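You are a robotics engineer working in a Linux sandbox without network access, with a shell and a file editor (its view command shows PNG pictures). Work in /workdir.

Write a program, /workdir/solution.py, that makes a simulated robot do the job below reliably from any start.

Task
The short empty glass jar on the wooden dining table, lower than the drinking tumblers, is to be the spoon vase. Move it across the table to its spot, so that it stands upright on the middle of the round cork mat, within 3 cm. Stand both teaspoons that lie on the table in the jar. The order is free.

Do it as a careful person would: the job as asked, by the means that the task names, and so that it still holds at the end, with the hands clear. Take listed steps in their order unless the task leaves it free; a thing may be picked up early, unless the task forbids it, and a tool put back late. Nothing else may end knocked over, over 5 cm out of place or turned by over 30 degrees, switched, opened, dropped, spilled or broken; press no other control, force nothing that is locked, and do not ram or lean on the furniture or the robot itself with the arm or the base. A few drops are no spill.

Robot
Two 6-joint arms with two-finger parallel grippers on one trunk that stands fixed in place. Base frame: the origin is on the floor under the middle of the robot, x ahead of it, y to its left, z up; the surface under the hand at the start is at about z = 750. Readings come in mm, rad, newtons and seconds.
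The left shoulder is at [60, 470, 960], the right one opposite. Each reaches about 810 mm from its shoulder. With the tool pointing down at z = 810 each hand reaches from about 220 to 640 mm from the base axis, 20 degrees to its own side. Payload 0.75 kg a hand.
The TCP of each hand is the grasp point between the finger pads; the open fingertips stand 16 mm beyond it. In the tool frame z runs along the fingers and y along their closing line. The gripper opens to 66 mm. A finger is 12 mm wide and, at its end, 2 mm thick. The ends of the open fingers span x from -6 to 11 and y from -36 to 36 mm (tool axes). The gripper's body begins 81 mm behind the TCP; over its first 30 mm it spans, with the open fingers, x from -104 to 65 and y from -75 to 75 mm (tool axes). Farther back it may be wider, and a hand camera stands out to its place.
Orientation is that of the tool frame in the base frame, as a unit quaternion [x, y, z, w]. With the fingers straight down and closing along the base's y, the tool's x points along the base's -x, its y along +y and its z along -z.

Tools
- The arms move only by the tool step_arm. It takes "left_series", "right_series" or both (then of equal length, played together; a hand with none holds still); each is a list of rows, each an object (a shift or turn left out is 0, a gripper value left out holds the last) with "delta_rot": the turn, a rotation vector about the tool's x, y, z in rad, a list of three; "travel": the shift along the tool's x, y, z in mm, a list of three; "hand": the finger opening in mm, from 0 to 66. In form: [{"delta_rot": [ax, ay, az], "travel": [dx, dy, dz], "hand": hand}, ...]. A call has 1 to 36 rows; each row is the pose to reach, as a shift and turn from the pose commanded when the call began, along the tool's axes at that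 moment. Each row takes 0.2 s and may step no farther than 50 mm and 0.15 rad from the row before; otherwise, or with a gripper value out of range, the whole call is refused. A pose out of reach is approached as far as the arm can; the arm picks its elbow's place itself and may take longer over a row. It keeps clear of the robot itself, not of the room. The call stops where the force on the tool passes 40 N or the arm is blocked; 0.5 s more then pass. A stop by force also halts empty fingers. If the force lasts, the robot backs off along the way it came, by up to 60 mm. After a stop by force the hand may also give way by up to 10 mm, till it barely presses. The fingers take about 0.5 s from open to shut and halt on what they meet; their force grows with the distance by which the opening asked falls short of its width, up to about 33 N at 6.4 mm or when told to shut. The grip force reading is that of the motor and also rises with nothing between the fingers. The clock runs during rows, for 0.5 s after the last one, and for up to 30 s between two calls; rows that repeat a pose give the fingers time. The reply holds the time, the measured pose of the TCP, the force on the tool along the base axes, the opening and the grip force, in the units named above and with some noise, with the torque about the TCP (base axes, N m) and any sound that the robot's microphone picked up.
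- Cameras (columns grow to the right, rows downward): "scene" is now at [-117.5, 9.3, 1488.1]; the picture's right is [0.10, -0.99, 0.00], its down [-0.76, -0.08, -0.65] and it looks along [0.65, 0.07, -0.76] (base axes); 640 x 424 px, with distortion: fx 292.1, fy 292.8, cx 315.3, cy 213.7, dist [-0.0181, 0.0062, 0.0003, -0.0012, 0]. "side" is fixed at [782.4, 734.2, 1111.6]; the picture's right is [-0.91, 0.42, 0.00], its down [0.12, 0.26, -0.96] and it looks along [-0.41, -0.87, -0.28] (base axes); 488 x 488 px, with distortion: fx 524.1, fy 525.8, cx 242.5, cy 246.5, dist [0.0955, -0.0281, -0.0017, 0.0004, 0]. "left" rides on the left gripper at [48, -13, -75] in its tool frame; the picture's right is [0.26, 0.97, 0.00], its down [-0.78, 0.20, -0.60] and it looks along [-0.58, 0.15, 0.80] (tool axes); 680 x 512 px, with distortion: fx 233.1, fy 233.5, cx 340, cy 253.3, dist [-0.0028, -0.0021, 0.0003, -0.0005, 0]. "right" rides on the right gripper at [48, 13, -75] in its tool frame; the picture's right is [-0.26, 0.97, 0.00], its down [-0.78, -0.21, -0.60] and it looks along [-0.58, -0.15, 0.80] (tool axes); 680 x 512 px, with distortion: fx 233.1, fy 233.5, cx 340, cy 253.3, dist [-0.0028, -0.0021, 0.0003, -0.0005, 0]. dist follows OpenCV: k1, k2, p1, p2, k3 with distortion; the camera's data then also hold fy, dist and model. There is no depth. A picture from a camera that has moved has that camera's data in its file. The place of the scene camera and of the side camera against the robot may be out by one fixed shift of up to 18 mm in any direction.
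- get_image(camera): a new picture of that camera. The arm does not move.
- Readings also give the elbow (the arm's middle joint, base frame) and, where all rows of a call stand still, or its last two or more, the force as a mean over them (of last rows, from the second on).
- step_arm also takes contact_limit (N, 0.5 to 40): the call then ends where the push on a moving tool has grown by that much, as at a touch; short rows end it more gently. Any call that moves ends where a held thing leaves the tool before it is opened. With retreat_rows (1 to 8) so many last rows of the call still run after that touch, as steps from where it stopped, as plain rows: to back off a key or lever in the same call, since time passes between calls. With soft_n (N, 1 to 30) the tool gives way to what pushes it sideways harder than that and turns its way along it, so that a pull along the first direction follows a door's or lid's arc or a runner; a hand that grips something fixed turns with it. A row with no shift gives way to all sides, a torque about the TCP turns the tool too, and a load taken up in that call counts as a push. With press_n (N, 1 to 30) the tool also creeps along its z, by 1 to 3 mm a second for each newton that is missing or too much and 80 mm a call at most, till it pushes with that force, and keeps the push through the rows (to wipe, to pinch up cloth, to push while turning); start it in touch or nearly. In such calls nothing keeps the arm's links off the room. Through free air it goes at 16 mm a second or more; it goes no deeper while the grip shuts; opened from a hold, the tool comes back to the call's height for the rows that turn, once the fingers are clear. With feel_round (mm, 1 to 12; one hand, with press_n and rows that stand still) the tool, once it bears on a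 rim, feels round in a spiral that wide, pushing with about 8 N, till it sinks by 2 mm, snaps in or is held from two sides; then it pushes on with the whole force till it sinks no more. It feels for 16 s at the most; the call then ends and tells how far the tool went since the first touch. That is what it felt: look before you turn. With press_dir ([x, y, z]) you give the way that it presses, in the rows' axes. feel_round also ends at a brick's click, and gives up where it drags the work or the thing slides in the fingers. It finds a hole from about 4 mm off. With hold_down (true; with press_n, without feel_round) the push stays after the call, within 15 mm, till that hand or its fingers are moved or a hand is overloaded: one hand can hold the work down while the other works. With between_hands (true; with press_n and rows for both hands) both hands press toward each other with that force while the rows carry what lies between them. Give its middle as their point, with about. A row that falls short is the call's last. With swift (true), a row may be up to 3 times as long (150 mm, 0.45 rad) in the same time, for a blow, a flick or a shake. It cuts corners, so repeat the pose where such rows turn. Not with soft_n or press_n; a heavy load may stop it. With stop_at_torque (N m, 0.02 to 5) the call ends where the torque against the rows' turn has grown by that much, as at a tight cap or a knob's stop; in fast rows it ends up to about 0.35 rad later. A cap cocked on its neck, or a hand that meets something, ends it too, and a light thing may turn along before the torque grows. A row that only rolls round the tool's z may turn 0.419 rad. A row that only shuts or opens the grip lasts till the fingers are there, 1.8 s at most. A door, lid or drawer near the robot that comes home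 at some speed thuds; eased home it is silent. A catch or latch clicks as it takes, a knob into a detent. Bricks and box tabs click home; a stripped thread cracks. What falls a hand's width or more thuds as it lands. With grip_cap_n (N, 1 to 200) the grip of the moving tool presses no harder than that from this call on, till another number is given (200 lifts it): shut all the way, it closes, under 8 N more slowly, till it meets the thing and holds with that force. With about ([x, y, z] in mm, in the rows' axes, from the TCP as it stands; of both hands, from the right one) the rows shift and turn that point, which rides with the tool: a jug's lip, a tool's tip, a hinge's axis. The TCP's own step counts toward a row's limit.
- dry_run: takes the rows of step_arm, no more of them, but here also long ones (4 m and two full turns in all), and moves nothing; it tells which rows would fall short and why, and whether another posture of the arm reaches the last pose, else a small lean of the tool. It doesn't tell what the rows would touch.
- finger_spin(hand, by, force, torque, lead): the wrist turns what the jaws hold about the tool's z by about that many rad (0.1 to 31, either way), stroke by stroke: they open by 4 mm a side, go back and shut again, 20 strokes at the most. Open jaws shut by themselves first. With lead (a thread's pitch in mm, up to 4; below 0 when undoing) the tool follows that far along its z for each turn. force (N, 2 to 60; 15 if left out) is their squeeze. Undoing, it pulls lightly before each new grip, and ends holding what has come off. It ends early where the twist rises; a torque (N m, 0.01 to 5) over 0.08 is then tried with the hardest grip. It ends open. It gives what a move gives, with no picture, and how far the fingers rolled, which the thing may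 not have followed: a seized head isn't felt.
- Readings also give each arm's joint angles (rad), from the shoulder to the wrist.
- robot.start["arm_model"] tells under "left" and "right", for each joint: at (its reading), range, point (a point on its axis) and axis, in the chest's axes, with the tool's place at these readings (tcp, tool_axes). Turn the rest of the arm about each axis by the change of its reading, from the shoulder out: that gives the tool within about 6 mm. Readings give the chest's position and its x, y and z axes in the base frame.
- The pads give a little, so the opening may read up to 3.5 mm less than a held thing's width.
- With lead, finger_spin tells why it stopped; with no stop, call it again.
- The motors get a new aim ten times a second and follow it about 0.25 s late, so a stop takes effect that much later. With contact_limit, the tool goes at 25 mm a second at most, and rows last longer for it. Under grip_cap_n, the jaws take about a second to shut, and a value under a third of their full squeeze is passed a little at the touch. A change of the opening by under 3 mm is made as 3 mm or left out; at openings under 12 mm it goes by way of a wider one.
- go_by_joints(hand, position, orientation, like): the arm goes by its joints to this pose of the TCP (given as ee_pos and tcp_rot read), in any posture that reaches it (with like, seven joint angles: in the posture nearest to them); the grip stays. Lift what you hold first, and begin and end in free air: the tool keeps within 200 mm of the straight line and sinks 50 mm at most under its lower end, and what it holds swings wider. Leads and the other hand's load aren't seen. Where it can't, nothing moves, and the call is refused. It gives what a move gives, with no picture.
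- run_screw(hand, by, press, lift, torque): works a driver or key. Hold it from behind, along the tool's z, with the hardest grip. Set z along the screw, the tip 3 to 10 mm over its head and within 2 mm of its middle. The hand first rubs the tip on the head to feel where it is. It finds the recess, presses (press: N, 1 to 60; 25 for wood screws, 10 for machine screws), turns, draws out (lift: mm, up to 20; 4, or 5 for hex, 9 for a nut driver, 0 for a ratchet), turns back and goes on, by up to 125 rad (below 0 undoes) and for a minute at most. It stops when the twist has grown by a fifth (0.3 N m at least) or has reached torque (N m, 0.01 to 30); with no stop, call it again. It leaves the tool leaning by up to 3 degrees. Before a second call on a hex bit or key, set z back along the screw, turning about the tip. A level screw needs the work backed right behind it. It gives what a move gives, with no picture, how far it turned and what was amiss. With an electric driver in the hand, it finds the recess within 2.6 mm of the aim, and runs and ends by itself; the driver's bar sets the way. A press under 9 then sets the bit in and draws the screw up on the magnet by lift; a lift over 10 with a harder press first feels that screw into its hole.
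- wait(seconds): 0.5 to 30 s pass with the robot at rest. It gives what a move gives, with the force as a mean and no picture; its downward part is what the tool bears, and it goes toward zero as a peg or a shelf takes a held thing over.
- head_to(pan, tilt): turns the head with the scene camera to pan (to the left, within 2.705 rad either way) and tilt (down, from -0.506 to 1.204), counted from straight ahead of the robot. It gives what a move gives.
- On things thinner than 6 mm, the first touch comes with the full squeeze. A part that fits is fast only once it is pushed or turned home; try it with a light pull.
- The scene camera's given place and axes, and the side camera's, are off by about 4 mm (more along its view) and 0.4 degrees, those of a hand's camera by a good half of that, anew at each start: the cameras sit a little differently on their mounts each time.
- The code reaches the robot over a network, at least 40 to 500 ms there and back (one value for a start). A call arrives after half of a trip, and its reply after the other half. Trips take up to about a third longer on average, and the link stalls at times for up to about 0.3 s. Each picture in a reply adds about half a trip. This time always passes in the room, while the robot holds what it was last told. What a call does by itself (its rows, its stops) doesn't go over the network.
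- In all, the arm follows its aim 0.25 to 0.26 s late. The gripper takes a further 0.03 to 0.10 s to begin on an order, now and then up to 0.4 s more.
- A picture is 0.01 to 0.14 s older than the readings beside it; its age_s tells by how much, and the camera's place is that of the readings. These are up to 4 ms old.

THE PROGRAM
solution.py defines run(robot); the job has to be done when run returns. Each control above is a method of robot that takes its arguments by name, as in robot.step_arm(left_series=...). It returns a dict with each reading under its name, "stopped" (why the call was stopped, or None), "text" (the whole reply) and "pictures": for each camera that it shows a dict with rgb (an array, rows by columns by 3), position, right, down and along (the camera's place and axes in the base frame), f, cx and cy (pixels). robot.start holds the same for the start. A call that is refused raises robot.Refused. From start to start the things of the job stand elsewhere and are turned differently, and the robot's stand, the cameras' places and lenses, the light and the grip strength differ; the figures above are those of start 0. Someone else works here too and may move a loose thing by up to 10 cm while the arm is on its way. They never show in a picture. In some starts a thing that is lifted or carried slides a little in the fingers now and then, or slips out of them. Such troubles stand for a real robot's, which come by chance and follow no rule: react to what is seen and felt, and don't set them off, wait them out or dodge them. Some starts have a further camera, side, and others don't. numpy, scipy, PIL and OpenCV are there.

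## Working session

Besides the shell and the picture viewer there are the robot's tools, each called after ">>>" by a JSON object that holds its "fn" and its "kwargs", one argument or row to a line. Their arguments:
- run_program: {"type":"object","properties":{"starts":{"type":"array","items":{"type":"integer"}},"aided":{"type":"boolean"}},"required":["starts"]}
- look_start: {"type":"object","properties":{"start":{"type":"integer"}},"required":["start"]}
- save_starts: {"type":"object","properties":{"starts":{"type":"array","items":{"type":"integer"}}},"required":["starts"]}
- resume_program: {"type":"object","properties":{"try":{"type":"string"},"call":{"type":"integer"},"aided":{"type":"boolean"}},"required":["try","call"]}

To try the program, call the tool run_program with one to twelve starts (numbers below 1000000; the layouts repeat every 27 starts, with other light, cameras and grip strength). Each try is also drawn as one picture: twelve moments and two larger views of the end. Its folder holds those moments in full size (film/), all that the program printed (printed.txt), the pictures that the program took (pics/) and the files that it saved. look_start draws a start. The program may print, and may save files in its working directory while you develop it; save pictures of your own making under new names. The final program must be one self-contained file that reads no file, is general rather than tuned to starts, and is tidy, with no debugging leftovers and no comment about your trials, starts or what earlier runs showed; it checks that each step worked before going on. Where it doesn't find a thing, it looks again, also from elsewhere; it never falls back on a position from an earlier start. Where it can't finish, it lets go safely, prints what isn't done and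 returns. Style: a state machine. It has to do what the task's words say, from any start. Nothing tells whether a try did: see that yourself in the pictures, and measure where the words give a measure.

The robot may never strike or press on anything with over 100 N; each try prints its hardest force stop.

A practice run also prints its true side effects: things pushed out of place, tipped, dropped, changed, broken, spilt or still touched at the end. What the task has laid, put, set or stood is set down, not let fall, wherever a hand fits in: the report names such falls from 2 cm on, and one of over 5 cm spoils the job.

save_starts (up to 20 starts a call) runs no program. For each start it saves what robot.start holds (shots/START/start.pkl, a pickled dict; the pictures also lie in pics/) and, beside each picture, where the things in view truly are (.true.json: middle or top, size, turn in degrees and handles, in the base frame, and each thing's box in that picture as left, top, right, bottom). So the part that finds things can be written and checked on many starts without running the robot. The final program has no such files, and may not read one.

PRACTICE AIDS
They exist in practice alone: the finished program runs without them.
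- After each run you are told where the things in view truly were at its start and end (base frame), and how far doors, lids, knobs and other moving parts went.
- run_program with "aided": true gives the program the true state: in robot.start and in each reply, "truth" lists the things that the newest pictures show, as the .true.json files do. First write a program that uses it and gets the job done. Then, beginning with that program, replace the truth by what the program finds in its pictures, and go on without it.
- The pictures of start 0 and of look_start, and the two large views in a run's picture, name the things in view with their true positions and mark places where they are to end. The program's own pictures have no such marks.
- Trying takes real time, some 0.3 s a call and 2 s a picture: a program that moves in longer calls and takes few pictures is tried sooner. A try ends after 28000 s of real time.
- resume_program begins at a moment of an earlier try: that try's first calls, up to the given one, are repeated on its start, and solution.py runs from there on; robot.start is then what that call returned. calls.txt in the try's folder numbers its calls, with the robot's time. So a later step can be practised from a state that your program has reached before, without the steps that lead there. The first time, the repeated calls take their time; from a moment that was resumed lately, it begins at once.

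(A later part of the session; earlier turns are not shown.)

```bash
cd /workdir && cat src/d_arm.py src/e_plans.py
```

```text
# --------------------------------------------------------------------------------- arms

JOINT_ERRORS = np.array([0.7, 0.7, 0.7, 2.0, 2.0, 2.0]) * DEG
PLAY = spread(1.5, 0.35)  # what the joints' errors leave unexplained; it changes with posture
FULL_OPENING = 66.0

# Friction keeps a joint's reading off its aim, by at least this much as it rises or falls.
RISING_LAG = np.array([-2.5, 5.0, 1.0, -8.0, -3.5, -4.0]) / 1000
FALLING_LAG = np.array([3.0, 8.0, 12.0, 4.5, 5.5, 4.0]) / 1000
SAG_PER_REACH = np.array([0.0, 0.07, 0.0, 0.0, 0.0, 0.0]) / 1000

# Balls (x, y, z, radius) that cover a finger, with y from its pad, and the rest of the hand.
FINGER_BALLS = np.array([(4, 1, 11, 5), (4, 5, -3, 9), (4, 10, -20, 15), (2, 15, -48, 26)], float)
BODY_BALLS = np.array([(x, y, -98, 22) for x in (-18, 18) for y in (-57, -19, 19, 57)]
                      + [(-76, y, -120, 32) for y in (-10, 10)] + [(48, y, -84, 22) for y in (-10, 10)]
                      + [(-10, 0, -140, 45), (0, 0, -200, 42)], float)
SPOON_BALLS = np.array([(x, 0, 3, 8) for x in range(-64, 30, 22)] + [(45, 0, 3, 15), (62, 0, 3, 11)],
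                       float)
NO_LOAD = np.zeros((0, 4))


class Setback(Exception):
    """A step has not worked."""


class Arm:
    """Moves one hand to true poses, in spite of the joints' errors and friction."""

    def __init__(self, side, robot, belief, on_reply):
        self.side, self.robot, self.belief, self.on_reply = side, robot, belief, on_reply
        self.chain = Chain(side)
        self.q = self.aim = self.opening = None
        self.load = NO_LOAD
        self.trail = []  # the postures that the arm has come by since its fingers last moved
        belief.reset(side + " joints", JOINT_ERRORS)
        belief.reset(side + " play", PLAY)
        belief.reset(side + " camera", spread(2.2, 0.3))

    def read(self, reply):
        q = np.delete(reply[self.side + "_joint angles"], 2)
        if self.q is None:
            self.aim = q
        else:
            self.belief.fade(self.side + " play", np.exp(-0.6 * np.linalg.norm(q - self.q)), PLAY)
        self.q, self.opening = q, max(reply[self.side + "_grip_width"], 0.0)

    def unknowns(self):
        return {self.side + " joints", self.side + " play"}

    def tool(self, belief=None, q=None):
        belief = belief or self.belief
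        pose = self.chain.forward((self.q if q is None else q) + belief[self.side + " joints"])
        return nudged(pose, belief[self.side + " play"])

    def postures(self, pose):
        """The joint readings at which the tool truly has this pose."""
        found = self.chain.inverse(nudged(pose, -self.belief[self.side + " play"]))
        return [(q - self.belief[self.side + " joints"] + np.pi) % (2 * np.pi) - np.pi for q in found]

    def courses(self, poses):
        """The ways through these poses that keep off the joints' ends, as (strain, postures).

        A straight wrist is hard to steer, and a straight elbow makes friction read as force.
        """
        for course in map(np.array, zip(*map(self.postures, poses))):
            margin = min((course - JOINT_LOW).min(), (JOINT_HIGH - course).min())
            wrist = np.abs(course[:, 4]).min()
            if margin > 0.07 and wrist > 0.2 and np.abs(np.diff(course, axis=0)).max(initial=0) < 1.5:
                stretch = max(65 * DEG - course[:, 2].min(), 0) / (12 * DEG)
                twist = np.abs(course[:, 3]).max() / (90 * DEG)
                yield 0.1 / margin + 0.15 / wrist**2 + stretch**2 + twist**4, course

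    def room(self, q, obstacles, opening, load=NO_LOAD):
        """The least distance of the arm and a load from upright cylinders (x, y, radius, top)."""
        finger = FINGER_BALLS + (0, opening / 2, 0, 0)
        balls = np.vstack([finger, finger * (1, -1, 1, 1), load, BODY_BALLS])
        tool = self.tool(q=q)
        centres = carry(tool, balls[:, :3])
        centres = np.vstack([centres, np.linspace(centres[-1], self.chain.elbow(q), 5)])
        radii = np.r_[balls[:, 3], np.full(5, 45.0)]
        x, y, radius, top = np.array(obstacles, float).reshape(-1, 4).T[..., None]
        beside = np.hypot(centres[:, 0] - x, centres[:, 1] - y) - radius
        above = centres[:, 2] - top
        away = np.where(np.minimum(beside, above) > 0, np.hypot(beside, above), np.maximum(beside, above))
        return float((away - radii).min(initial=1e3))

    def lag_for(self, lag, start, goal):
        """The lag that the joints will have at goal, coming from start with this lag."""
        falling = FALLING_LAG + SAG_PER_REACH * gap(self.chain.forward(goal) @ (0, 0, -150, 1),
                                                    self.chain.shoulder)
        lag = np.where(goal > start + 0.001, np.minimum(lag, RISING_LAG), lag)
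        return np.where(goal < start - 0.001, np.maximum(lag, falling), lag)

    def call(self, control, **arguments):
        """False if the force reading has ended the call early."""
        try:
            reply = getattr(self.robot, control)(**arguments)
        except self.robot.Refused as refusal:
            raise Setback(f"the {self.side} arm refused a move: {refusal}") from refusal
        self.on_reply(reply)
        if reply["stopped"]:
            self.aim = self.q
            if "force" not in reply["stopped"]:
                raise Setback(f"the {self.side} arm {reply['stopped']}")
        if "would meet" in reply["text"]:
            self.aim = self.q
            raise Setback(f"the {self.side} arm comes too close to the robot itself")
        return not reply["stopped"]

    def aim_at(self, aim):
        """Gives the joints an aim outright; all other moves only add to the last one."""
        pose = self.chain.forward(aim)
        if self.call("go_by_joints", hand=self.side, position=pose[:3, 3].tolist(),
                     orientation=Rotation.from_matrix(pose[:3, :3]).as_quat().tolist(),
                     like=np.insert(aim, 2, 0.0).tolist()):
            self.aim = aim

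    def follow(self, way):
        """Goes through the postures that way() gives, and on from where a force stops it."""
        if not self.trail or np.abs(self.q - self.trail[-1]).max() > 0.04:
            self.trail.append(self.q)
        if not any(self.play(way()) for _ in range(3)):
            raise Setback(f"the {self.side} arm is held up")
        if np.abs(self.q - self.aim).max() > 0.15:
            self.aim_at(self.aim)

    def play(self, postures):
        """Sends aims that lead the postures by as much as the joints will lag."""
        q, lag, aims = self.q, self.q - self.aim, []
        for posture in postures:
            lag = self.lag_for(lag, q, posture)
            q = np.where(np.abs(posture - q) > 0.001, posture, q)
            aims.append(q - lag)
        return self.send(aims)

    def send(self, aims):
        poses = [self.chain.forward(self.aim)]
        for aim in aims:
            poses += between(poses[-1], self.chain.forward(aim), 48.0, 0.14)
        for first in range(0, len(poses) - 1, 35):
            rows = [{"travel": row[:3, 3].tolist(), "delta_rot": rotation_vector(row[:3, :3]).tolist()}
                    for row in invert(poses[first]) @ np.array(poses[first + 1:first + 36])]
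            if not self.call("step_arm", **{self.side + "_series": rows + rows[-1:]}):
                return False
        self.aim = aims[-1]
        return True

    def swing(self, goal):
        """Goes to a posture with all joints turning evenly, and eases in and out."""
        def way():
            poses = [self.chain.forward(q) for q in np.linspace(self.q, goal, 11)]
            steps = np.abs([difference(b, a) for a, b in zip(poses, poses[1:])])
            count = 3 + int(12 * max(np.linalg.norm(steps[:, :3], axis=1).max() / 45,
                                     np.linalg.norm(steps[:, 3:], axis=1).max() / 0.13,
                                     np.abs(goal - self.q).max() / 1.3))
            speeds = np.minimum(np.minimum(np.arange(1, count + 1), np.arange(count, 0, -1)), 3)
            return self.q + np.outer(np.cumsum(speeds) / speeds.sum(), goal - self.q)

        self.follow(way)

    def move(self, goal, step=15.0):
        """Goes to a pose on a straight line, step mm to a row."""
        def way():
            course = [self.q]
            for pose in between(self.tool(), goal, step, 0.08):
                postures = self.postures(pose)
                if not postures:
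                    raise Setback(f"the {self.side} arm cannot reach that far")
                course.append(min(postures, key=lambda q: np.abs(q - course[-1]).max()))
            return course[1:]

        self.follow(way)

    def withdraw(self, shift):
        """Shifts the hand, and draws it towards the shoulder as far as its reach demands."""
        pose = self.tool()
        inward = level(heading(self.chain.shoulder - pose[:3, 3]))
        goals = [shifted(pose, shift + back * inward) for back in range(0, 200, 10)]
        self.move(next((goal for goal in goals if any(q[2] > 30 * DEG for q in self.postures(goal))), pose))

    def miss(self, goal):
        return goal[:3, 3] - self.tool()[:3, 3]

    def settle(self, goal, tolerance=1.5, step=15.0):
        for _ in range(4):
            self.move(goal, step=step)
            if np.linalg.norm(self.miss(goal)) < tolerance:
                return

    def touch_down(self, goal, beyond):
        """Lowers the hand towards goal, and at most beyond mm farther, until it is lightly borne."""
        free_lag = self.q - self.aim
        for _ in range(20):
            height = self.tool()[2, 3]
            if height < goal[2, 3] - beyond:
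                break
            self.move(shifted(goal, (height - 4 - goal[2, 3]) * UP))
            if self.tool()[2, 3] > height - 1.2 and height < goal[2, 3] + beyond:
                self.send([0.3 * self.aim + 0.7 * (self.q - free_lag)])
                return True
        return False

    def grip(self, opening):
        rows = {self.side + "_series": [{"hand": opening}] * 3}
        self.trail = []
        if not any(self.call("step_arm", **rows) for _ in range(3)):
            raise Setback(f"the {self.side} fingers are held up")


# -------------------------------------------------------------------------------- plans

CAMERA, SIGHT = np.array([48.0, 0, -75]), np.array([-0.12, 0, 0.99])  # the view past the fingers
TIP, TIP_HALF = np.array([4.2, 0, 16]), 4.9  # the middle and half the length of a fingertip's edge
NECK_FOOT = 74.5  # the fingers keep above the jar's shoulder
CARRY_HEIGHT, RIGHTING_HEIGHT = 30.0, 16.0
SPOON_OPENING, RELEASE_OPENING = 40.0, 26.0
SPOON_TIP = np.array([SPOON_HALF, 0, 3.5])
# The way of a spoon's tip into the jar: (past the jar's axis, above its foot). It ends on the
# near side of the floor, which leaves room for another spoon to lean across the middle.
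WAY_IN = ((-50, JAR_HEIGHT + 100), (-8, JAR_HEIGHT + 28), (-10, 58), (-17, JAR_FLOOR + 4))

Plan = collections.namedtuple("Plan", "cost arm settings start")


def outlook(target, axes, distance):
    """The tool's pose, with these axes, from which its camera sees target at this distance."""
    return make_pose(target - axes @ (CAMERA + distance * SIGHT), axes)


def backed(pose, back, up):
    """The pose drawn back along the fingers, though never downwards, and raised."""
    x, y, z = -back * pose[:3, 2]
    return shifted(pose, (x, y, max(z, 0) + up))


def neck_grip(tilt, roll=0.0, azimuth=0.0):
    """The tool's pose for holding the jar by its neck, in a frame at the jar's foot."""
    axes = tool_axes(azimuth, tilt) @ about_z(roll)
    height = NECK_FOOT + TIP_HALF * np.sin(tilt) + 14 * max(-np.cos(tilt), 0)
    tip = height * UP + 8 * np.sin(tilt) * level(azimuth)
    return make_pose(tip - axes @ TIP, axes)


def righting(lying, foot, turn):
    """The jar's frames on its way from lying to standing at foot, turned by so much."""
    frames = []
    for share in np.linspace(0, 1, 6):
        rise = share * np.pi / 2
        axes = about_z(heading(lying[:, 0]) + share * turn) @ about_y(np.pi / 2 - rise)
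        height = RIGHTING_HEIGHT + JAR_RADIUS * np.cos(rise) + JAR_HEIGHT / 2 * np.sin(rise)
        middle = (1 - share) * lying[:3, 3] + share * foot + height * UP
        frames.append(make_pose(middle - JAR_HEIGHT / 2 * axes[:, 2], axes))
    return [lying @ FALLEN_JAR.foot, *frames, shifted(frames[-1], -RIGHTING_HEIGHT * UP)]


def handle_grip(spoon, hold, lean, roll, skew=0.0):
    """The tool's pose for pinching a lying spoon at x = hold, leaning towards its bowl.

    With no roll the camera is on the bowl's side, with half a turn on the other.
    """
    axes = tool_axes(heading(spoon[:, 0]) + np.pi + skew, -lean) @ about_z(roll)
    tip = carry(spoon, (hold, 0, 0)) + TIP_HALF * abs(np.sin(lean)) * UP
    return make_pose(tip - axes @ TIP, axes)


def way_in(jar, in_hand, azimuth, incline):
    """The tool's poses for standing the spoon in the jar, its handle leaning off the hand."""
    axes = tool_axes(azimuth, np.pi / 2 - incline) * (1, -1, -1)
    return [make_pose(jar + past * level(azimuth) + height * UP - axes @ SPOON_TIP, axes)
            @ invert(in_hand) for past, height in WAY_IN]


def jar_route(start, goal, obstacles):
    """Places along a short way that keeps the jar clear, with one bend at the most."""
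    x, y, radius, _ = np.array(obstacles, float).reshape(-1, 4).T[..., None]

    def cost(bend):
        way = np.vstack([np.linspace(start, bend, 20), np.linspace(bend, goal, 21)[1:]])
        room = np.hypot(way[:, 0] - x, way[:, 1] - y) - radius - JAR_RADIUS
        crowding = np.maximum(35 - room, 0).max(1, initial=0) ** 2 + np.maximum(15 - room, 0).sum(1)
        first, second = gap(start, bend), gap(bend, goal)
        return first + second + 0.3 * abs(first - second) + crowding.sum()

    bends = grid(around((start + goal) / 2, 240), 20, bare_table).reshape(-1, 3)
    return [start, min(bends, key=cost), goal]


def best_plan(options, poses, obstacles, opening, sequel=lambda arm, *settings: 0.0):
    """The cheapest of the options (cost, arm, settings) whose poses are in reach and have room.

    sequel gives the cost of what has to follow an option.
    """
    best = Plan(np.inf, None, None, None)
    for cost, arm, settings in sorted(options, key=lambda option: option[0]):
        if cost >= best.cost:
            break
        for strain, course in arm.courses(poses(arm, *settings)):
            total = cost + strain + 0.1 * np.abs(course[0] - arm.q).sum()
            if total < best.cost:
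                room = min(arm.room(q, obstacles[arm], opening) for q in course)
                total += (max(30 - room, 0) / 8) ** 2 if room > -4 else np.inf
            if total < best.cost:
                total += sequel(arm, *settings)
            if total < best.cost:
                best = Plan(total, arm, settings, course[0])
    return best
```

```bash
cd /workdir && sed -n 1,330p src/f_job.py
```

```text
# ---------------------------------------------------------------------------------- job

PLATFORM = (-19830.0, 0.0, 20000.0, 850.0)  # the robot's own, up to x = 170
LOOSE_UPRIGHT = spread((40, 40, 0.4), (0.3, 0.3, 0))
LOOSE_LYING = spread((40, 40, 0.4), (0.5, 0.3, 30))
LOOSE_PROPPED = spread((40, 40, 7), (8, 6, 30))
LEANING_HANDLES = leaning_handles()
ON_THE_MIDDLE = 18.0
MOST_SETBACKS, MOST_REPEATS = 16, 5


class Job:
    """A state machine: each state is a method that returns the next one."""

    def __init__(self, robot):
        self.robot = robot
        self.belief = Belief()
        self.belief.reset("scene camera", spread(9, 0.45))
        self.arms = {side: Arm(side, robot, self.belief, self.read) for side in ("left", "right")}
        self.read(robot.start)
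        self.mat, self.jar, self.spoon = Thing("mat", MAT), Thing("jar", JAR), Thing("spoon", SPOON)
        self.bystanders = []  # upright cylinders: x, y, radius, top
        self.handles = []  # points along each spoon that stands in the jar, from the jar's foot
        self.doubted = []  # (shape, place) where a closer look showed no such thing
        self.setbacks = []
        self.calibrated = self.jar_placed = False
        self.offered = 0  # how often a spoon has been brought to the jar
        self.counted = self.spoons_left = True
        self.worker = self.held = self.picked_at = self.pinch = self.plan = None
        self.first_scene = self.scene = None

    def run(self):
        state = self.begin
        while state:
            try:
                state = state()
            except Setback as setback:
                print(f"Setback: {setback}.")
                self.setbacks.append(str(setback))
                state = self.let_go if self.patience() > -2 else None
        undone = []
        if not self.jar_placed:
            undone.append("the jar is not on the middle of the mat")
        if self.spoons_left:
            undone.append("both teaspoons are seen in the jar, yet one more seems to lie on the table"
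                          if len(self.handles) == 2 else
                          f"only {len(self.handles)} of the 2 teaspoons seen standing in the jar")
        print("Not done: " + "; ".join(undone) if undone else "The jar is on the mat, with both teaspoons.")

    def repeats(self):
        """How often the last setback had happened before."""
        return self.setbacks[:-1].count(self.setbacks[-1]) if self.setbacks else 0

    def patience(self):
        """How many more setbacks may be tried again."""
        most_repeated = max(collections.Counter(self.setbacks).values(), default=0)
        return min(MOST_SETBACKS - len(self.setbacks), MOST_REPEATS - most_repeated)

    # ---- seeing

    def read(self, reply):
        for arm in self.arms.values():
            arm.read(reply)

    def picture(self, camera):
        return self.robot.get_image(camera=camera)["pictures"][camera]

    def view(self, camera):
        return View(self.picture(camera), self.arms, camera)

    def place(self, thing):
        return thing.pose(self.belief)[:3, 3]

    def floor(self, x, y):
        middle = self.place(self.mat)
        return TABLE_Z + MAT_HEIGHT * (np.hypot(x - middle[0], y - middle[1]) < MAT_RADIUS - 15)

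    def candidates(self, view, shape, area, count):
        if shape is FALLEN_JAR and not view.arm:
            view = view.without(self.first_scene)
        return search(view, self.belief, shape, area, count, bare_table if shape is MAT else self.floor)

    def looseness(self, shape, pose):
        if shape in (MAT, JAR):
            return LOOSE_UPRIGHT
        ends = carry(pose, [(x, 0, 0) for x in (-SPOON_HALF, 0, SPOON_HALF)])
        on_mat = min(gap(end, self.place(self.mat)) for end in ends) < MAT_RADIUS
        return LOOSE_PROPPED if on_mat else LOOSE_LYING

    def spot(self, view, thing, area, least=0.45, near=None):
        """Looks for a resting thing in an area of a view, and measures it. True if it is there.

        Of several spoons that show clearly, it takes the one closest to near.
        """
        def merit(shape, score, pose):
            doubts = sum(other is shape and gap(place, pose[:, 3]) < 50 for other, place in self.doubted)
            score -= 0.12 * doubts * (not view.arm)
            if shape is SPOON and near is not None and score > 0.62:
                return 2 - gap(near, pose[:, 3]) / 1000
            return score

        found = [(shape, *entry) for shape in thing.shapes for entry in self.candidates(view, shape, area, 3)]
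        for shape, score, pose in sorted(found, key=lambda entry: -merit(*entry)):
            if merit(shape, score, pose) < least or self.is_something_else(view, thing, pose, score):
                continue
            looseness = self.looseness(shape, pose)
            if thing.origin is None:
                thing.put(self.belief, pose, looseness * (10, 10, 1, 1, 1, 10))
            if track(self.belief, view, thing, shape, pose, looseness):
                return True
        return False

    def is_something_else(self, view, thing, pose, score):
        """Whether a "jar" looks more like a shaker or a tumbler, or a "spoon" is one in the jar."""
        if thing is self.jar:
            return any(self.candidates(view, shape, around(pose[:, 3], 20), 1)[0][0] > score + 0.05
                       for shape in (SHAKER, TUMBLER))
        if thing is self.spoon:
            to_camera = invert(view.pose(self.belief))
            middle = view.pixels(carry(to_camera, pose[:3, 3]))
            shown = [view.pixels(carry(to_camera, self.place(self.jar) + line)) for line in self.handles]
            return any(np.linalg.norm(pixels - middle, axis=1).min() < 5 for pixels in shown)
        return False

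    def confirm(self, view, thing, radius):
        """Measures a thing again, and tells how far it is from where it was thought to be."""
        before = thing.pose(self.belief)
        if not self.spot(view, thing, around(before[:, 3], radius), near=before[:, 3]):
            if radius > 50:
                self.doubted.append((thing.shape, before[:3, 3]))
            raise Setback(f"the {thing.name} does not show where it was")
        change = difference(thing.pose(self.belief), before)
        return np.linalg.norm(change[:3]) + SPOON_HALF * abs(change[5])

    def find(self, thing, scene, near=None):
        """Finds a thing in the scene picture or, failing that, with the hands' cameras."""
        if near is None and thing.origin is not None and self.spot(scene, thing, around(self.place(thing), 20)):
            return
        if self.spot(scene, thing, WORK_AREA, near=near):
            return
        if thing is self.jar:
            thing.shapes = (JAR, FALLEN_JAR)
        for x, y in ((480, 0), (420, -280), (420, 280), (620, -300), (620, 300), (620, 0)):
            target = np.array([x, y, TABLE_Z])
            arm = self.arms["left" if y > 0 else "right"]
            self.look_at(arm, target, 380, 15 * DEG)
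            seen = self.spot(self.view(arm.side), thing, around(target, 220), least=0.55)
            self.park(arm)
            if seen:
                return
        raise Setback(f"no {thing.name} is to be seen")

    def find_bystanders(self, scene):
        """The tall things on the table, as upright cylinders."""
        found = [(*self.place(self.jar)[:2], 0, 0)]
        for shape in (SHAKER, TUMBLER):
            for score, pose in self.candidates(scene, shape, ((230, 950), WORK_AREA[1]), 3):
                if score > 0.55 and min(gap(pose[:, 3], other) for other in found) > 48:
                    found.append((*pose[:2, 3], shape.radius.max() + 2, TABLE_Z + shape.z[-1] + 8))
        return found[1:]

    def measure_mount(self, view):
        def relative(state):
            return invert(view.pose(state)) @ view.arm.tool(state)

        match = Match(view, Fingertips(view.arm.opening), relative(self.belief), relative,
                      {view.name + " camera"}, self.belief, reaches=(12, 5, 2))
        if match.good():
            self.belief.adopt(match.belief)

    def measure_mat(self, view):
        """Measures the mat with a camera so far out that the table seems higher or lower."""
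        area = around(self.place(self.mat), 110)
        found = [search(view, self.belief, MAT, area, 1, lambda x, y, rise=rise: bare_table(x, y) + rise)[0]
                 for rise in range(-48, 49, 12)]
        _, shown = max(found, key=lambda entry: entry[0])
        if not track(self.belief, view, self.mat, MAT, make_pose((*shown[:2, 3], TABLE_Z)), LOOSE_UPRIGHT, shown=shown):
            self.doubted.append((MAT, self.place(self.mat)))
            raise Setback("the mat does not show where it was")

    def measure_held_spoon(self, backgrounds):
        """Sees how the spoon has turned or slid in the fingers, against views taken without it."""
        arm, held = self.worker, self.spoon.own_pose(self.belief)
        changes = np.array(list(itertools.product(degrees(-39, 39, 1.5), degrees(-9, 9, 1.5), range(-9, 10, 3))))
        poses = np.array([make_pose(TIP, about_y(turn) @ about_z(swing)) @ make_pose(-TIP) @ held
                          @ make_pose((slide, 0, 0)) for turn, swing, slide in changes])
        fits = 0
        for earlier in backgrounds:
            view = self.view(earlier.name)
            fits += view.newcomer(earlier, HELD_SPOON, invert(view.pose(self.belief)) @ arm.tool() @ poses)
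        best = np.argmax(fits - 0.16 * np.square(changes / (40 * DEG, 9 * DEG, 6)).sum(1))
        if fits[best] < 0.22:
            raise Setback("the spoon does not show in the fingers")
        if abs(changes[best, 0]) > 16 * DEG:
            raise Setback("the spoon has turned in the fingers")
        self.spoon.put(self.belief, poses[best], spread(2, 2), arm)
        return fits[best], changes[best]

    # ---- planning

    def other(self, arm):
        return self.arms["left" if arm.side == "right" else "right"]

    def obstacles(self, table=22, jar=True):
        """What each arm has to keep off; table is the height allowed for the flat things on it."""
        fixed = self.bystanders + [PLATFORM, (500, 0, 5000, TABLE_Z + table)]
        if self.jar.origin is not None and not self.jar.holder:
            foot = self.place(self.jar)
            fixed += [(*foot[:2], JAR_RADIUS if self.jar.shape is JAR else 56, foot[2] + JAR_HEIGHT)] * jar
            fixed += [(x, y, 3, z + 6) for line in self.handles for x, y, z in foot + line[:7:3]]
        hands = {arm: carry(arm.tool(), [(-10, 0, -80), (0, 0, -200)]) for arm in self.arms.values()}
        return {arm: fixed + [(x, y, radius, 2000.0) for (x, y, _), radius
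                              in zip(hands[self.other(arm)], (110, 60))] for arm in hands}

    def choose(self, purpose, options, *arguments):
        """The best plan; the more often a setback has come, the more it differs from the last."""
        dice = np.random.default_rng(len(self.setbacks))
        whim = 1.5 * self.repeats()
        plan = best_plan([(cost + whim * dice.random(), *rest) for cost, *rest in options], *arguments)
        if not plan.arm:
            raise Setback(f"no hand can get at {purpose}")
        return plan

    def ways_to_mat(self):
        """Options for taking the standing jar to the mat: a grip, and the jar's frames."""
        start, goal = self.place(self.jar), self.place(self.mat) + MAT_HEIGHT * UP
        route = [np.r_[place[:2], TABLE_Z + CARRY_HEIGHT] for place in jar_route(start, goal, self.bystanders)]
        for arm, first, last in itertools.product(self.arms.values(), degrees(-75, 75, 15), degrees(-30, 30, 30)):
            frames = [make_pose(place, about_z(heading(place - arm.chain.shoulder) + turn)) for place, turn
                      in zip([start, *route, goal], (first, first, (first + last) / 2, last, last))]
            for tilt in degrees(10, 73, 7):
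                yield ((tilt - 30 * DEG) / 0.3) ** 2 + first**2 + last**2, arm, (neck_grip(tilt), frames)

    def ways_to_stand(self):
        """The same for the fallen jar: to stand it up or, second best, to draw it nearer first."""
        lying, mat = self.jar.pose(self.belief), self.place(self.mat)
        place = lying[:3, 3]
        foot = mat + MAT_HEIGHT * UP if gap(place, mat) < MAT_RADIUS + JAR_RADIUS + 10 else place
        for arm in self.arms.values():
            ways = [(turn**2, degrees(25, 88, 9), righting(lying, foot, turn)) for turn in degrees(-180, 180, 30)]
            for pull, turn in itertools.product((90, 160), degrees(-60, 60, 30)):
                goal = np.r_[place[:2], TABLE_Z] + pull * level(heading(arm.chain.shoulder - place) + turn)
                room = min([gap(goal, mat) - MAT_RADIUS] + [gap(point, other) - other[2] for other in self.bystanders
                                                            for point in (goal, (place + goal) / 2)])
                if room > 60:
                    places = (place, place + CARRY_HEIGHT * UP, goal + CARRY_HEIGHT * UP, goal)
                    frames = [make_pose(point, lying[:3, :3]) @ FALLEN_JAR.foot for point in places]
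                    ways.append((18 + turn**2 - pull / 60, degrees(40, 130, 15), frames))
            for (cost, tilts, frames), roll, lean in itertools.product(ways, (0, np.pi), degrees(-30, 30, 15)):
                for tilt in tilts:
                    yield (cost + ((tilt - 65 * DEG) / 0.6) ** 2 + roll / 2 + (lean / 0.4) ** 2, arm,
                           (neck_grip(tilt, roll, lean), frames))

    def plan_jar(self):
        upright = self.jar.shape is JAR

        def poses(_, grip, frames):
            way = [frame @ grip for a, b in zip(frames, frames[1:]) for frame in between(a, b, 70, 0.5)]
            return [outlook(carry(frames[0], 50 * UP), (frames[0] @ grip)[:3, :3], 260 if upright else 210),
                    frames[0] @ backed(grip, 25, 15), frames[0] @ grip, *way, backed(way[-1], 60, 50)]

        options = self.ways_to_mat() if upright else self.ways_to_stand()
        return self.choose("the jar", options, poses, self.obstacles(table=0, jar=False), FULL_OPENING)

    def ways_in(self, arm, in_hand):
        """What best_plan needs to choose how this arm stands a spoon, held so, in the jar."""
        jar = self.place(self.jar)

        def poses(_, azimuth, incline):
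            way = way_in(jar, in_hand, azimuth, incline)
            return way + [backed(way[-1], 70, 25)]

        options = [((turn / 0.6) ** 2 + ((incline - 12 * DEG) / 0.08) ** 2, arm,
                    (heading(jar - arm.chain.shoulder) + turn, incline))
                   for turn in degrees(-72, 72, 6) for incline in degrees(4, 24, 4)]
        return options, poses, self.obstacles(), RELEASE_OPENING

    def plan_spoon(self):
        spoon = self.spoon.pose(self.belief)

        def poses(_, *settings):
            grip = handle_grip(spoon, *settings)
            return [outlook(spoon[:3, 3], grip[:3, :3], 260), shifted(grip, 30 * UP), grip,
                    shifted(grip, 70 * UP)]

        @functools.cache
        def standing_cost(arm, *settings):
            return best_plan(*self.ways_in(arm, invert(handle_grip(spoon, *settings)) @ spoon)).cost

        options = [(((hold + 52) / 9) ** 2 + ((lean - 8 * DEG) / 0.25) ** 2 + roll + (skew / 0.08) ** 2,
                    arm, (hold, lean, roll, skew))
                   for arm in self.arms.values() for hold in (-52, -34) for lean in degrees(-40, 36, 4)
                   for roll in (0, np.pi) for skew in degrees(-30, 30, 6)]
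        return self.choose("the spoon", options, poses, self.obstacles(table=-100), SPOON_OPENING,
                           lambda arm, *settings: standing_cost(arm, *settings[:3]))

    # ---- moving

    def travel(self, arm, goal):
        """Swings an arm to a posture, by way of raised ones where the direct way lacks room."""
        obstacles = self.obstacles()[arm]

        def raised(q):
            pose = arm.tool(q=q)
            inward = level(heading(arm.chain.shoulder - pose[:3, 3]))
            yield []
            for lift, back in ((70, 0), (140, 0), (120, 70), (220, 120)):
                for _, course in arm.courses([pose, shifted(pose, lift * UP + back * inward)]):
                    if np.abs(course[0] - q).max() < 0.1:
                        yield [course[1]]

        def merit(route):
            legs = list(zip([arm.q] + route, route))
            rooms = [arm.room(q, obstacles, arm.opening, arm.load) for a, b in legs
                     for q in np.linspace(a, b, 3 + int(np.abs(b - a).max() / 0.12))[1:-1]]
            return min(*rooms, 40) - sum(2 + np.abs(b - a).max() for a, b in legs[1:])

        routes = [[goal]]
        if merit([goal]) < 38:
            routes = [up + down + [goal] for up in raised(arm.q) for down in raised(goal)]
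        for q in max(routes, key=merit):
            arm.swing(q)

    def park(self, arm):
        pose = make_pose((250, -660 * arm.chain.sign, 1000), tool_axes(-0.6 * arm.chain.sign, 0))
        goal = min(arm.courses([pose]), key=lambda entry: entry[0])[1][0]
        if np.abs(goal - arm.q).max() > 0.15:
            self.travel(arm, goal)
```

```bash
cd /workdir && sed -n 330,600p src/f_job.py
```

```text
            self.travel(arm, goal)

    def look_at(self, arm, target, distance, tilt, azimuth=None):
        """Points a hand's camera at target, from about this direction."""
        if azimuth is None:
            azimuth = heading(target - arm.chain.shoulder)
        options = [((turn / 0.3) ** 2 + ((slope - tilt) / 0.2) ** 2, arm, (azimuth + turn, slope))
                   for turn in degrees(-60, 60, 10) for slope in degrees(0, 70, 10)]
        plan = self.choose("a place to look from", options,
                           lambda _, *direction: [outlook(target, tool_axes(*direction), distance)],
                           self.obstacles(), FULL_OPENING)
        self.travel(arm, plan.start)
        if arm.opening < FULL_OPENING - 4:
            arm.grip(FULL_OPENING)

    def take(self, thing, in_hand, sigmas, widths):
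        """Shuts the fingers on a thing and checks that they hold it."""
        arm = self.worker
        arm.grip(0.0)
        if not widths[0] < arm.opening < widths[1]:
            raise Setback(f"the fingers have not shut on the {thing.name}")
        self.held, self.picked_at, self.pinch = thing, arm.tool(), arm.opening
        thing.put(self.belief, in_hand, sigmas, arm)

    def check_hold(self):
        """Feels that the thing is still held, and by a handle's taper how far it has slid."""
        opening = self.worker.opening
        if opening < 4:
            raise Setback(f"the {self.held.name} has slipped out of the fingers")
        if self.held is self.spoon:
            slide = np.clip((opening - self.pinch) / Spoon.TAPER, -20, 20)
            self.spoon.origin = self.spoon.origin @ make_pose((slide, 0, 0))
        self.pinch = opening

    def release(self):
        """Opens the fingers and draws the hand back."""
        arm, thing = self.worker, self.held
        if thing is self.jar:
            pose = thing.pose(self.belief)
            x, y, _ = carry(pose, JAR_HEIGHT / 2 * UP)
            thing.shape = JAR if pose[2, 2] > 0.7 else FALLEN_JAR
            pose = make_pose((x, y, self.floor(x, y)), about_z(heading(pose[:, 2]) * (thing.shape is FALLEN_JAR)))
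            thing.put(self.belief, pose, self.looseness(thing.shape, pose) * (0.1, 0.1, 1, 1, 1, 1))
        elif thing:
            thing.origin = thing.holder = None
        self.held, arm.load = None, NO_LOAD
        arm.grip(FULL_OPENING if thing is self.jar or arm.opening > 45 else max(arm.opening, RELEASE_OPENING))
        pose = arm.tool()
        arm.move(backed(pose, 25, 8))
        arm.withdraw(backed(pose, 45, 32)[:3, 3] - pose[:3, 3])
        self.worker = None

    # ---- states

    def begin(self):
        for arm in self.arms.values():
            arm.aim_at(arm.q)
        self.read(self.robot.head_to(pan=0.0, tilt=0.85))
        return self.survey

    def survey(self):
        """Clears the view, sees how things stand, and picks the next step."""
        for arm in sorted(self.arms.values(), key=lambda arm: arm.chain.sign * arm.tool()[1, 3]):
            self.park(arm)
        scene = self.scene = self.view("scene")
        self.first_scene = self.first_scene or scene
        self.find(self.mat, scene)
        if not self.calibrated:
            return self.calibrate
        self.jar_placed = False
        self.find(self.jar, scene)
        self.jar_placed = self.jar.shape is JAR and gap(self.place(self.jar), self.place(self.mat)) < ON_THE_MIDDLE
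        self.bystanders = self.find_bystanders(scene)
        if not self.jar_placed:
            return self.approach_jar
        if not self.counted:
            return self.count_spoons
        if len(self.handles) == 2:
            self.spoons_left = self.spot(scene, self.spoon, WORK_AREA, least=0.62)
            return self.approach_spoon if self.spoons_left else None
        self.counted = False  # unless a lying one is found, the jar needs another look
        self.find(self.spoon, scene, near=self.place(self.jar))
        self.counted = True
        return self.approach_spoon

    def calibrate(self):
        """Each hand looks at its fingertips and at the mat, to learn its errors."""
        for arm in self.arms.values():
            radial = heading(self.place(self.mat) - arm.chain.shoulder)
            for distance, tilt, turn in ((330, 10, 0), (280, 45, 30), (280, 45, -30)):
                self.look_at(arm, self.place(self.mat), distance, tilt * DEG, radial + turn * DEG)
                picture = self.picture(arm.side)
                self.measure_mount(View(picture, self.arms, arm.side, fingers_hide=False))
                self.measure_mat(View(picture, self.arms, arm.side))
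            self.park(arm)
        self.calibrated = True
        return self.survey

    def approach_jar(self):
        plan = self.plan_jar()
        self.travel(plan.arm, plan.start)
        plan.arm.grip(FULL_OPENING)
        self.confirm(self.view(plan.arm.side), self.jar, 130)
        self.plan = self.plan_jar()
        if self.plan.arm is not plan.arm:
            self.park(plan.arm)
        if np.abs(self.plan.start - self.plan.arm.q).max() > 0.12:
            self.travel(self.plan.arm, self.plan.start)
        return self.grip_jar

    def grip_jar(self):
        arm = self.worker = self.plan.arm
        shape, (grip, frames) = self.jar.shape, self.plan.settings

        def frame():
            pose = self.jar.pose(self.belief)
            return make_pose(pose[:3, 3], frames[0][:3, :3]) if shape is JAR else pose @ shape.foot

        arm.grip(FULL_OPENING)
        for back, up in ((65, 25), (25, 15), (18, 11)):
            arm.settle(frame() @ backed(grip, back, up), tolerance=back / 8)
            if self.confirm(self.view(arm.side), self.jar, 25) > 12 or self.jar.shape is not shape:
                raise Setback("the jar has moved")
        arm.settle(frame() @ backed(grip, 10, 6), tolerance=2, step=6)
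        arm.settle(frame() @ grip, step=6)
        if np.linalg.norm(arm.miss(frame() @ grip)) > 4:
            raise Setback("the fingers do not get round the jar's neck")
        in_hand = invert(arm.tool()) @ frame()
        in_hand[1, 3] = 0
        self.take(self.jar, in_hand, spread((3, 1, 3), (2, 3, 0)), (48, 62))
        self.jar.shape, self.jar.shapes = JAR, (JAR, FALLEN_JAR)
        return self.carry_jar if shape is JAR else self.stand_jar

    def move_jar(self):
        grip, frames = self.plan.settings
        for frame in frames[1:-1]:
            self.worker.settle(frame @ grip, tolerance=6, step=10)
            self.check_hold()

    def stand_jar(self):
        """Turns the fallen jar upright, or draws it nearer, and puts it down."""
        grip, frames = self.plan.settings
        self.move_jar()
        if not self.worker.touch_down(frames[-1] @ grip, 20):
            raise Setback("the fallen jar does not come to rest")
        self.release()
        return self.survey

    def carry_jar(self):
        self.move_jar()
        return self.set_jar

    def set_jar(self):
        """Lowers the jar onto the mat, while the other hand watches."""
        arm, watcher = self.worker, self.other(self.worker)
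        grip, frames = self.plan.settings
        self.look_at(watcher, self.place(self.mat) + 30 * UP, 330, 40 * DEG)
        self.confirm(self.view(watcher.side), self.mat, 120)
        down = make_pose(self.place(self.mat) + MAT_HEIGHT * UP, frames[-1][:3, :3]) @ grip
        arm.settle(shifted(down, (CARRY_HEIGHT - MAT_HEIGHT) * UP), tolerance=6, step=10)
        self.check_hold()
        if not arm.touch_down(down, 16):
            raise Setback("the jar does not come to rest on the mat")
        self.release()
        self.confirm(self.view(watcher.side), self.jar, 40)
        self.jar.shapes = (self.jar.shape,)
        return self.survey

    def approach_spoon(self):
        plan = self.plan_spoon()
        self.travel(plan.arm, plan.start)
        plan.arm.grip(FULL_OPENING)
        moved = self.confirm(self.view(plan.arm.side), self.spoon, 130)
        self.plan = self.plan_spoon()
        if self.plan.arm is not plan.arm:
            self.park(plan.arm)
        if moved > 40 or np.abs(self.plan.start - self.plan.arm.q).max() > 0.3:
            self.travel(self.plan.arm, self.plan.start)
            self.confirm(self.view(self.plan.arm.side), self.spoon, 40)
        return self.grip_spoon

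    def grip_spoon(self):
        arm = self.worker = self.plan.arm

        def grip():
            return handle_grip(self.spoon.pose(self.belief), *self.plan.settings)

        arm.grip(SPOON_OPENING)
        for up in (60, 24):
            arm.settle(shifted(grip(), up * UP), tolerance=up / 8)
            pose = self.spoon.pose(self.belief)
            if not track(self.belief, self.view(arm.side), self.spoon, SPOON, pose, spread((4, 8, 1), (1, 1, 4))):
                raise Setback("the spoon has moved")
        arm.settle(shifted(grip(), 8 * UP), tolerance=3, step=8)
        arm.touch_down(grip(), 14)
        spoon = self.spoon.pose(self.belief)
        lying = make_pose(spoon[:3, 3], about_z(heading(spoon[:, 0])))
        in_hand = invert(handle_grip(spoon, *self.plan.settings[:3])) @ lying
        self.take(self.spoon, in_hand, spread((3, 1, 4), (4, 4, 1.5)), (7, 19))
        arm.load = np.c_[carry(in_hand, SPOON_BALLS[:, :3]), SPOON_BALLS[:, 3]]
        arm.withdraw(70 * UP)
        self.check_hold()
        return self.carry_spoon

    def carry_spoon(self):
        arm = self.worker
        self.offered, self.counted = self.offered + 1, False
        self.plan = self.choose("the jar's mouth", *self.ways_in(arm, self.spoon.own_pose(self.belief)))
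        self.travel(arm, self.plan.start)
        self.check_hold()
        return self.stand_spoon

    def stand_spoon(self):
        """Lowers the spoon into the jar, bowl first, while the other hand watches."""
        arm, watcher = self.worker, self.other(self.worker)

        def way():
            return way_in(self.place(self.jar), self.spoon.own_pose(self.belief), *self.plan.settings)

        self.look_at(watcher, self.place(self.jar) + 120 * UP, 300, 50 * DEG,
                     self.plan.settings[0] + watcher.chain.sign * 130 * DEG)
        background = self.view(watcher.side)
        self.confirm(background, self.jar, 40)
        for _ in range(4):
            arm.settle(way()[1], tolerance=4)
            self.check_hold()
            self.measure_held_spoon((background, self.scene))
            tips = [carry(pose @ self.spoon.own_pose(self.belief), SPOON_TIP) for pose in (arm.tool(), way()[1])]
            if gap(*tips) < 4.5:
                break
        else:
            raise Setback("the spoon does not come over the jar's mouth")
        arm.settle(way()[2], tolerance=6, step=8)
        self.check_hold()
        arm.move(way()[3], step=8)
        self.check_hold()
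        self.release()
        return self.count_spoons

    def count_spoons(self):
        """Counts the handles that all three cameras see leaning in the jar."""
        bars = []
        for arm in self.arms.values():
            self.look_at(arm, self.place(self.jar) + 80 * UP, 320, 50 * DEG)
        for camera in ("left", "right", "scene"):
            view = self.view(camera)
            if view.arm:
                self.confirm(view, self.jar, 40)
                self.park(view.arm)
            bars.append(view.bars(carry(invert(view.pose(self.belief)), self.place(self.jar) + LEANING_HANDLES)))
        self.handles = LEANING_HANDLES[list(itertools.islice(clearest_bars(bars, 0.45), min(self.offered, 2)))]
        self.counted = True
        return self.survey

    def let_go(self):
        """After a setback: takes what is held back to where it came from, and frees the hand."""
        arm = self.worker
        if arm:
            self.read(self.robot.wait(seconds=1.0))
            if self.held and arm.opening > 4:
                for q in arm.trail[:0:-1]:
                    arm.swing(q)
                arm.settle(shifted(self.picked_at, 16 * UP), tolerance=6)
                arm.touch_down(self.picked_at, 20)
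            self.release()
        return self.survey if self.patience() > 0 else None


def run(robot):
    Job(robot).run()
```

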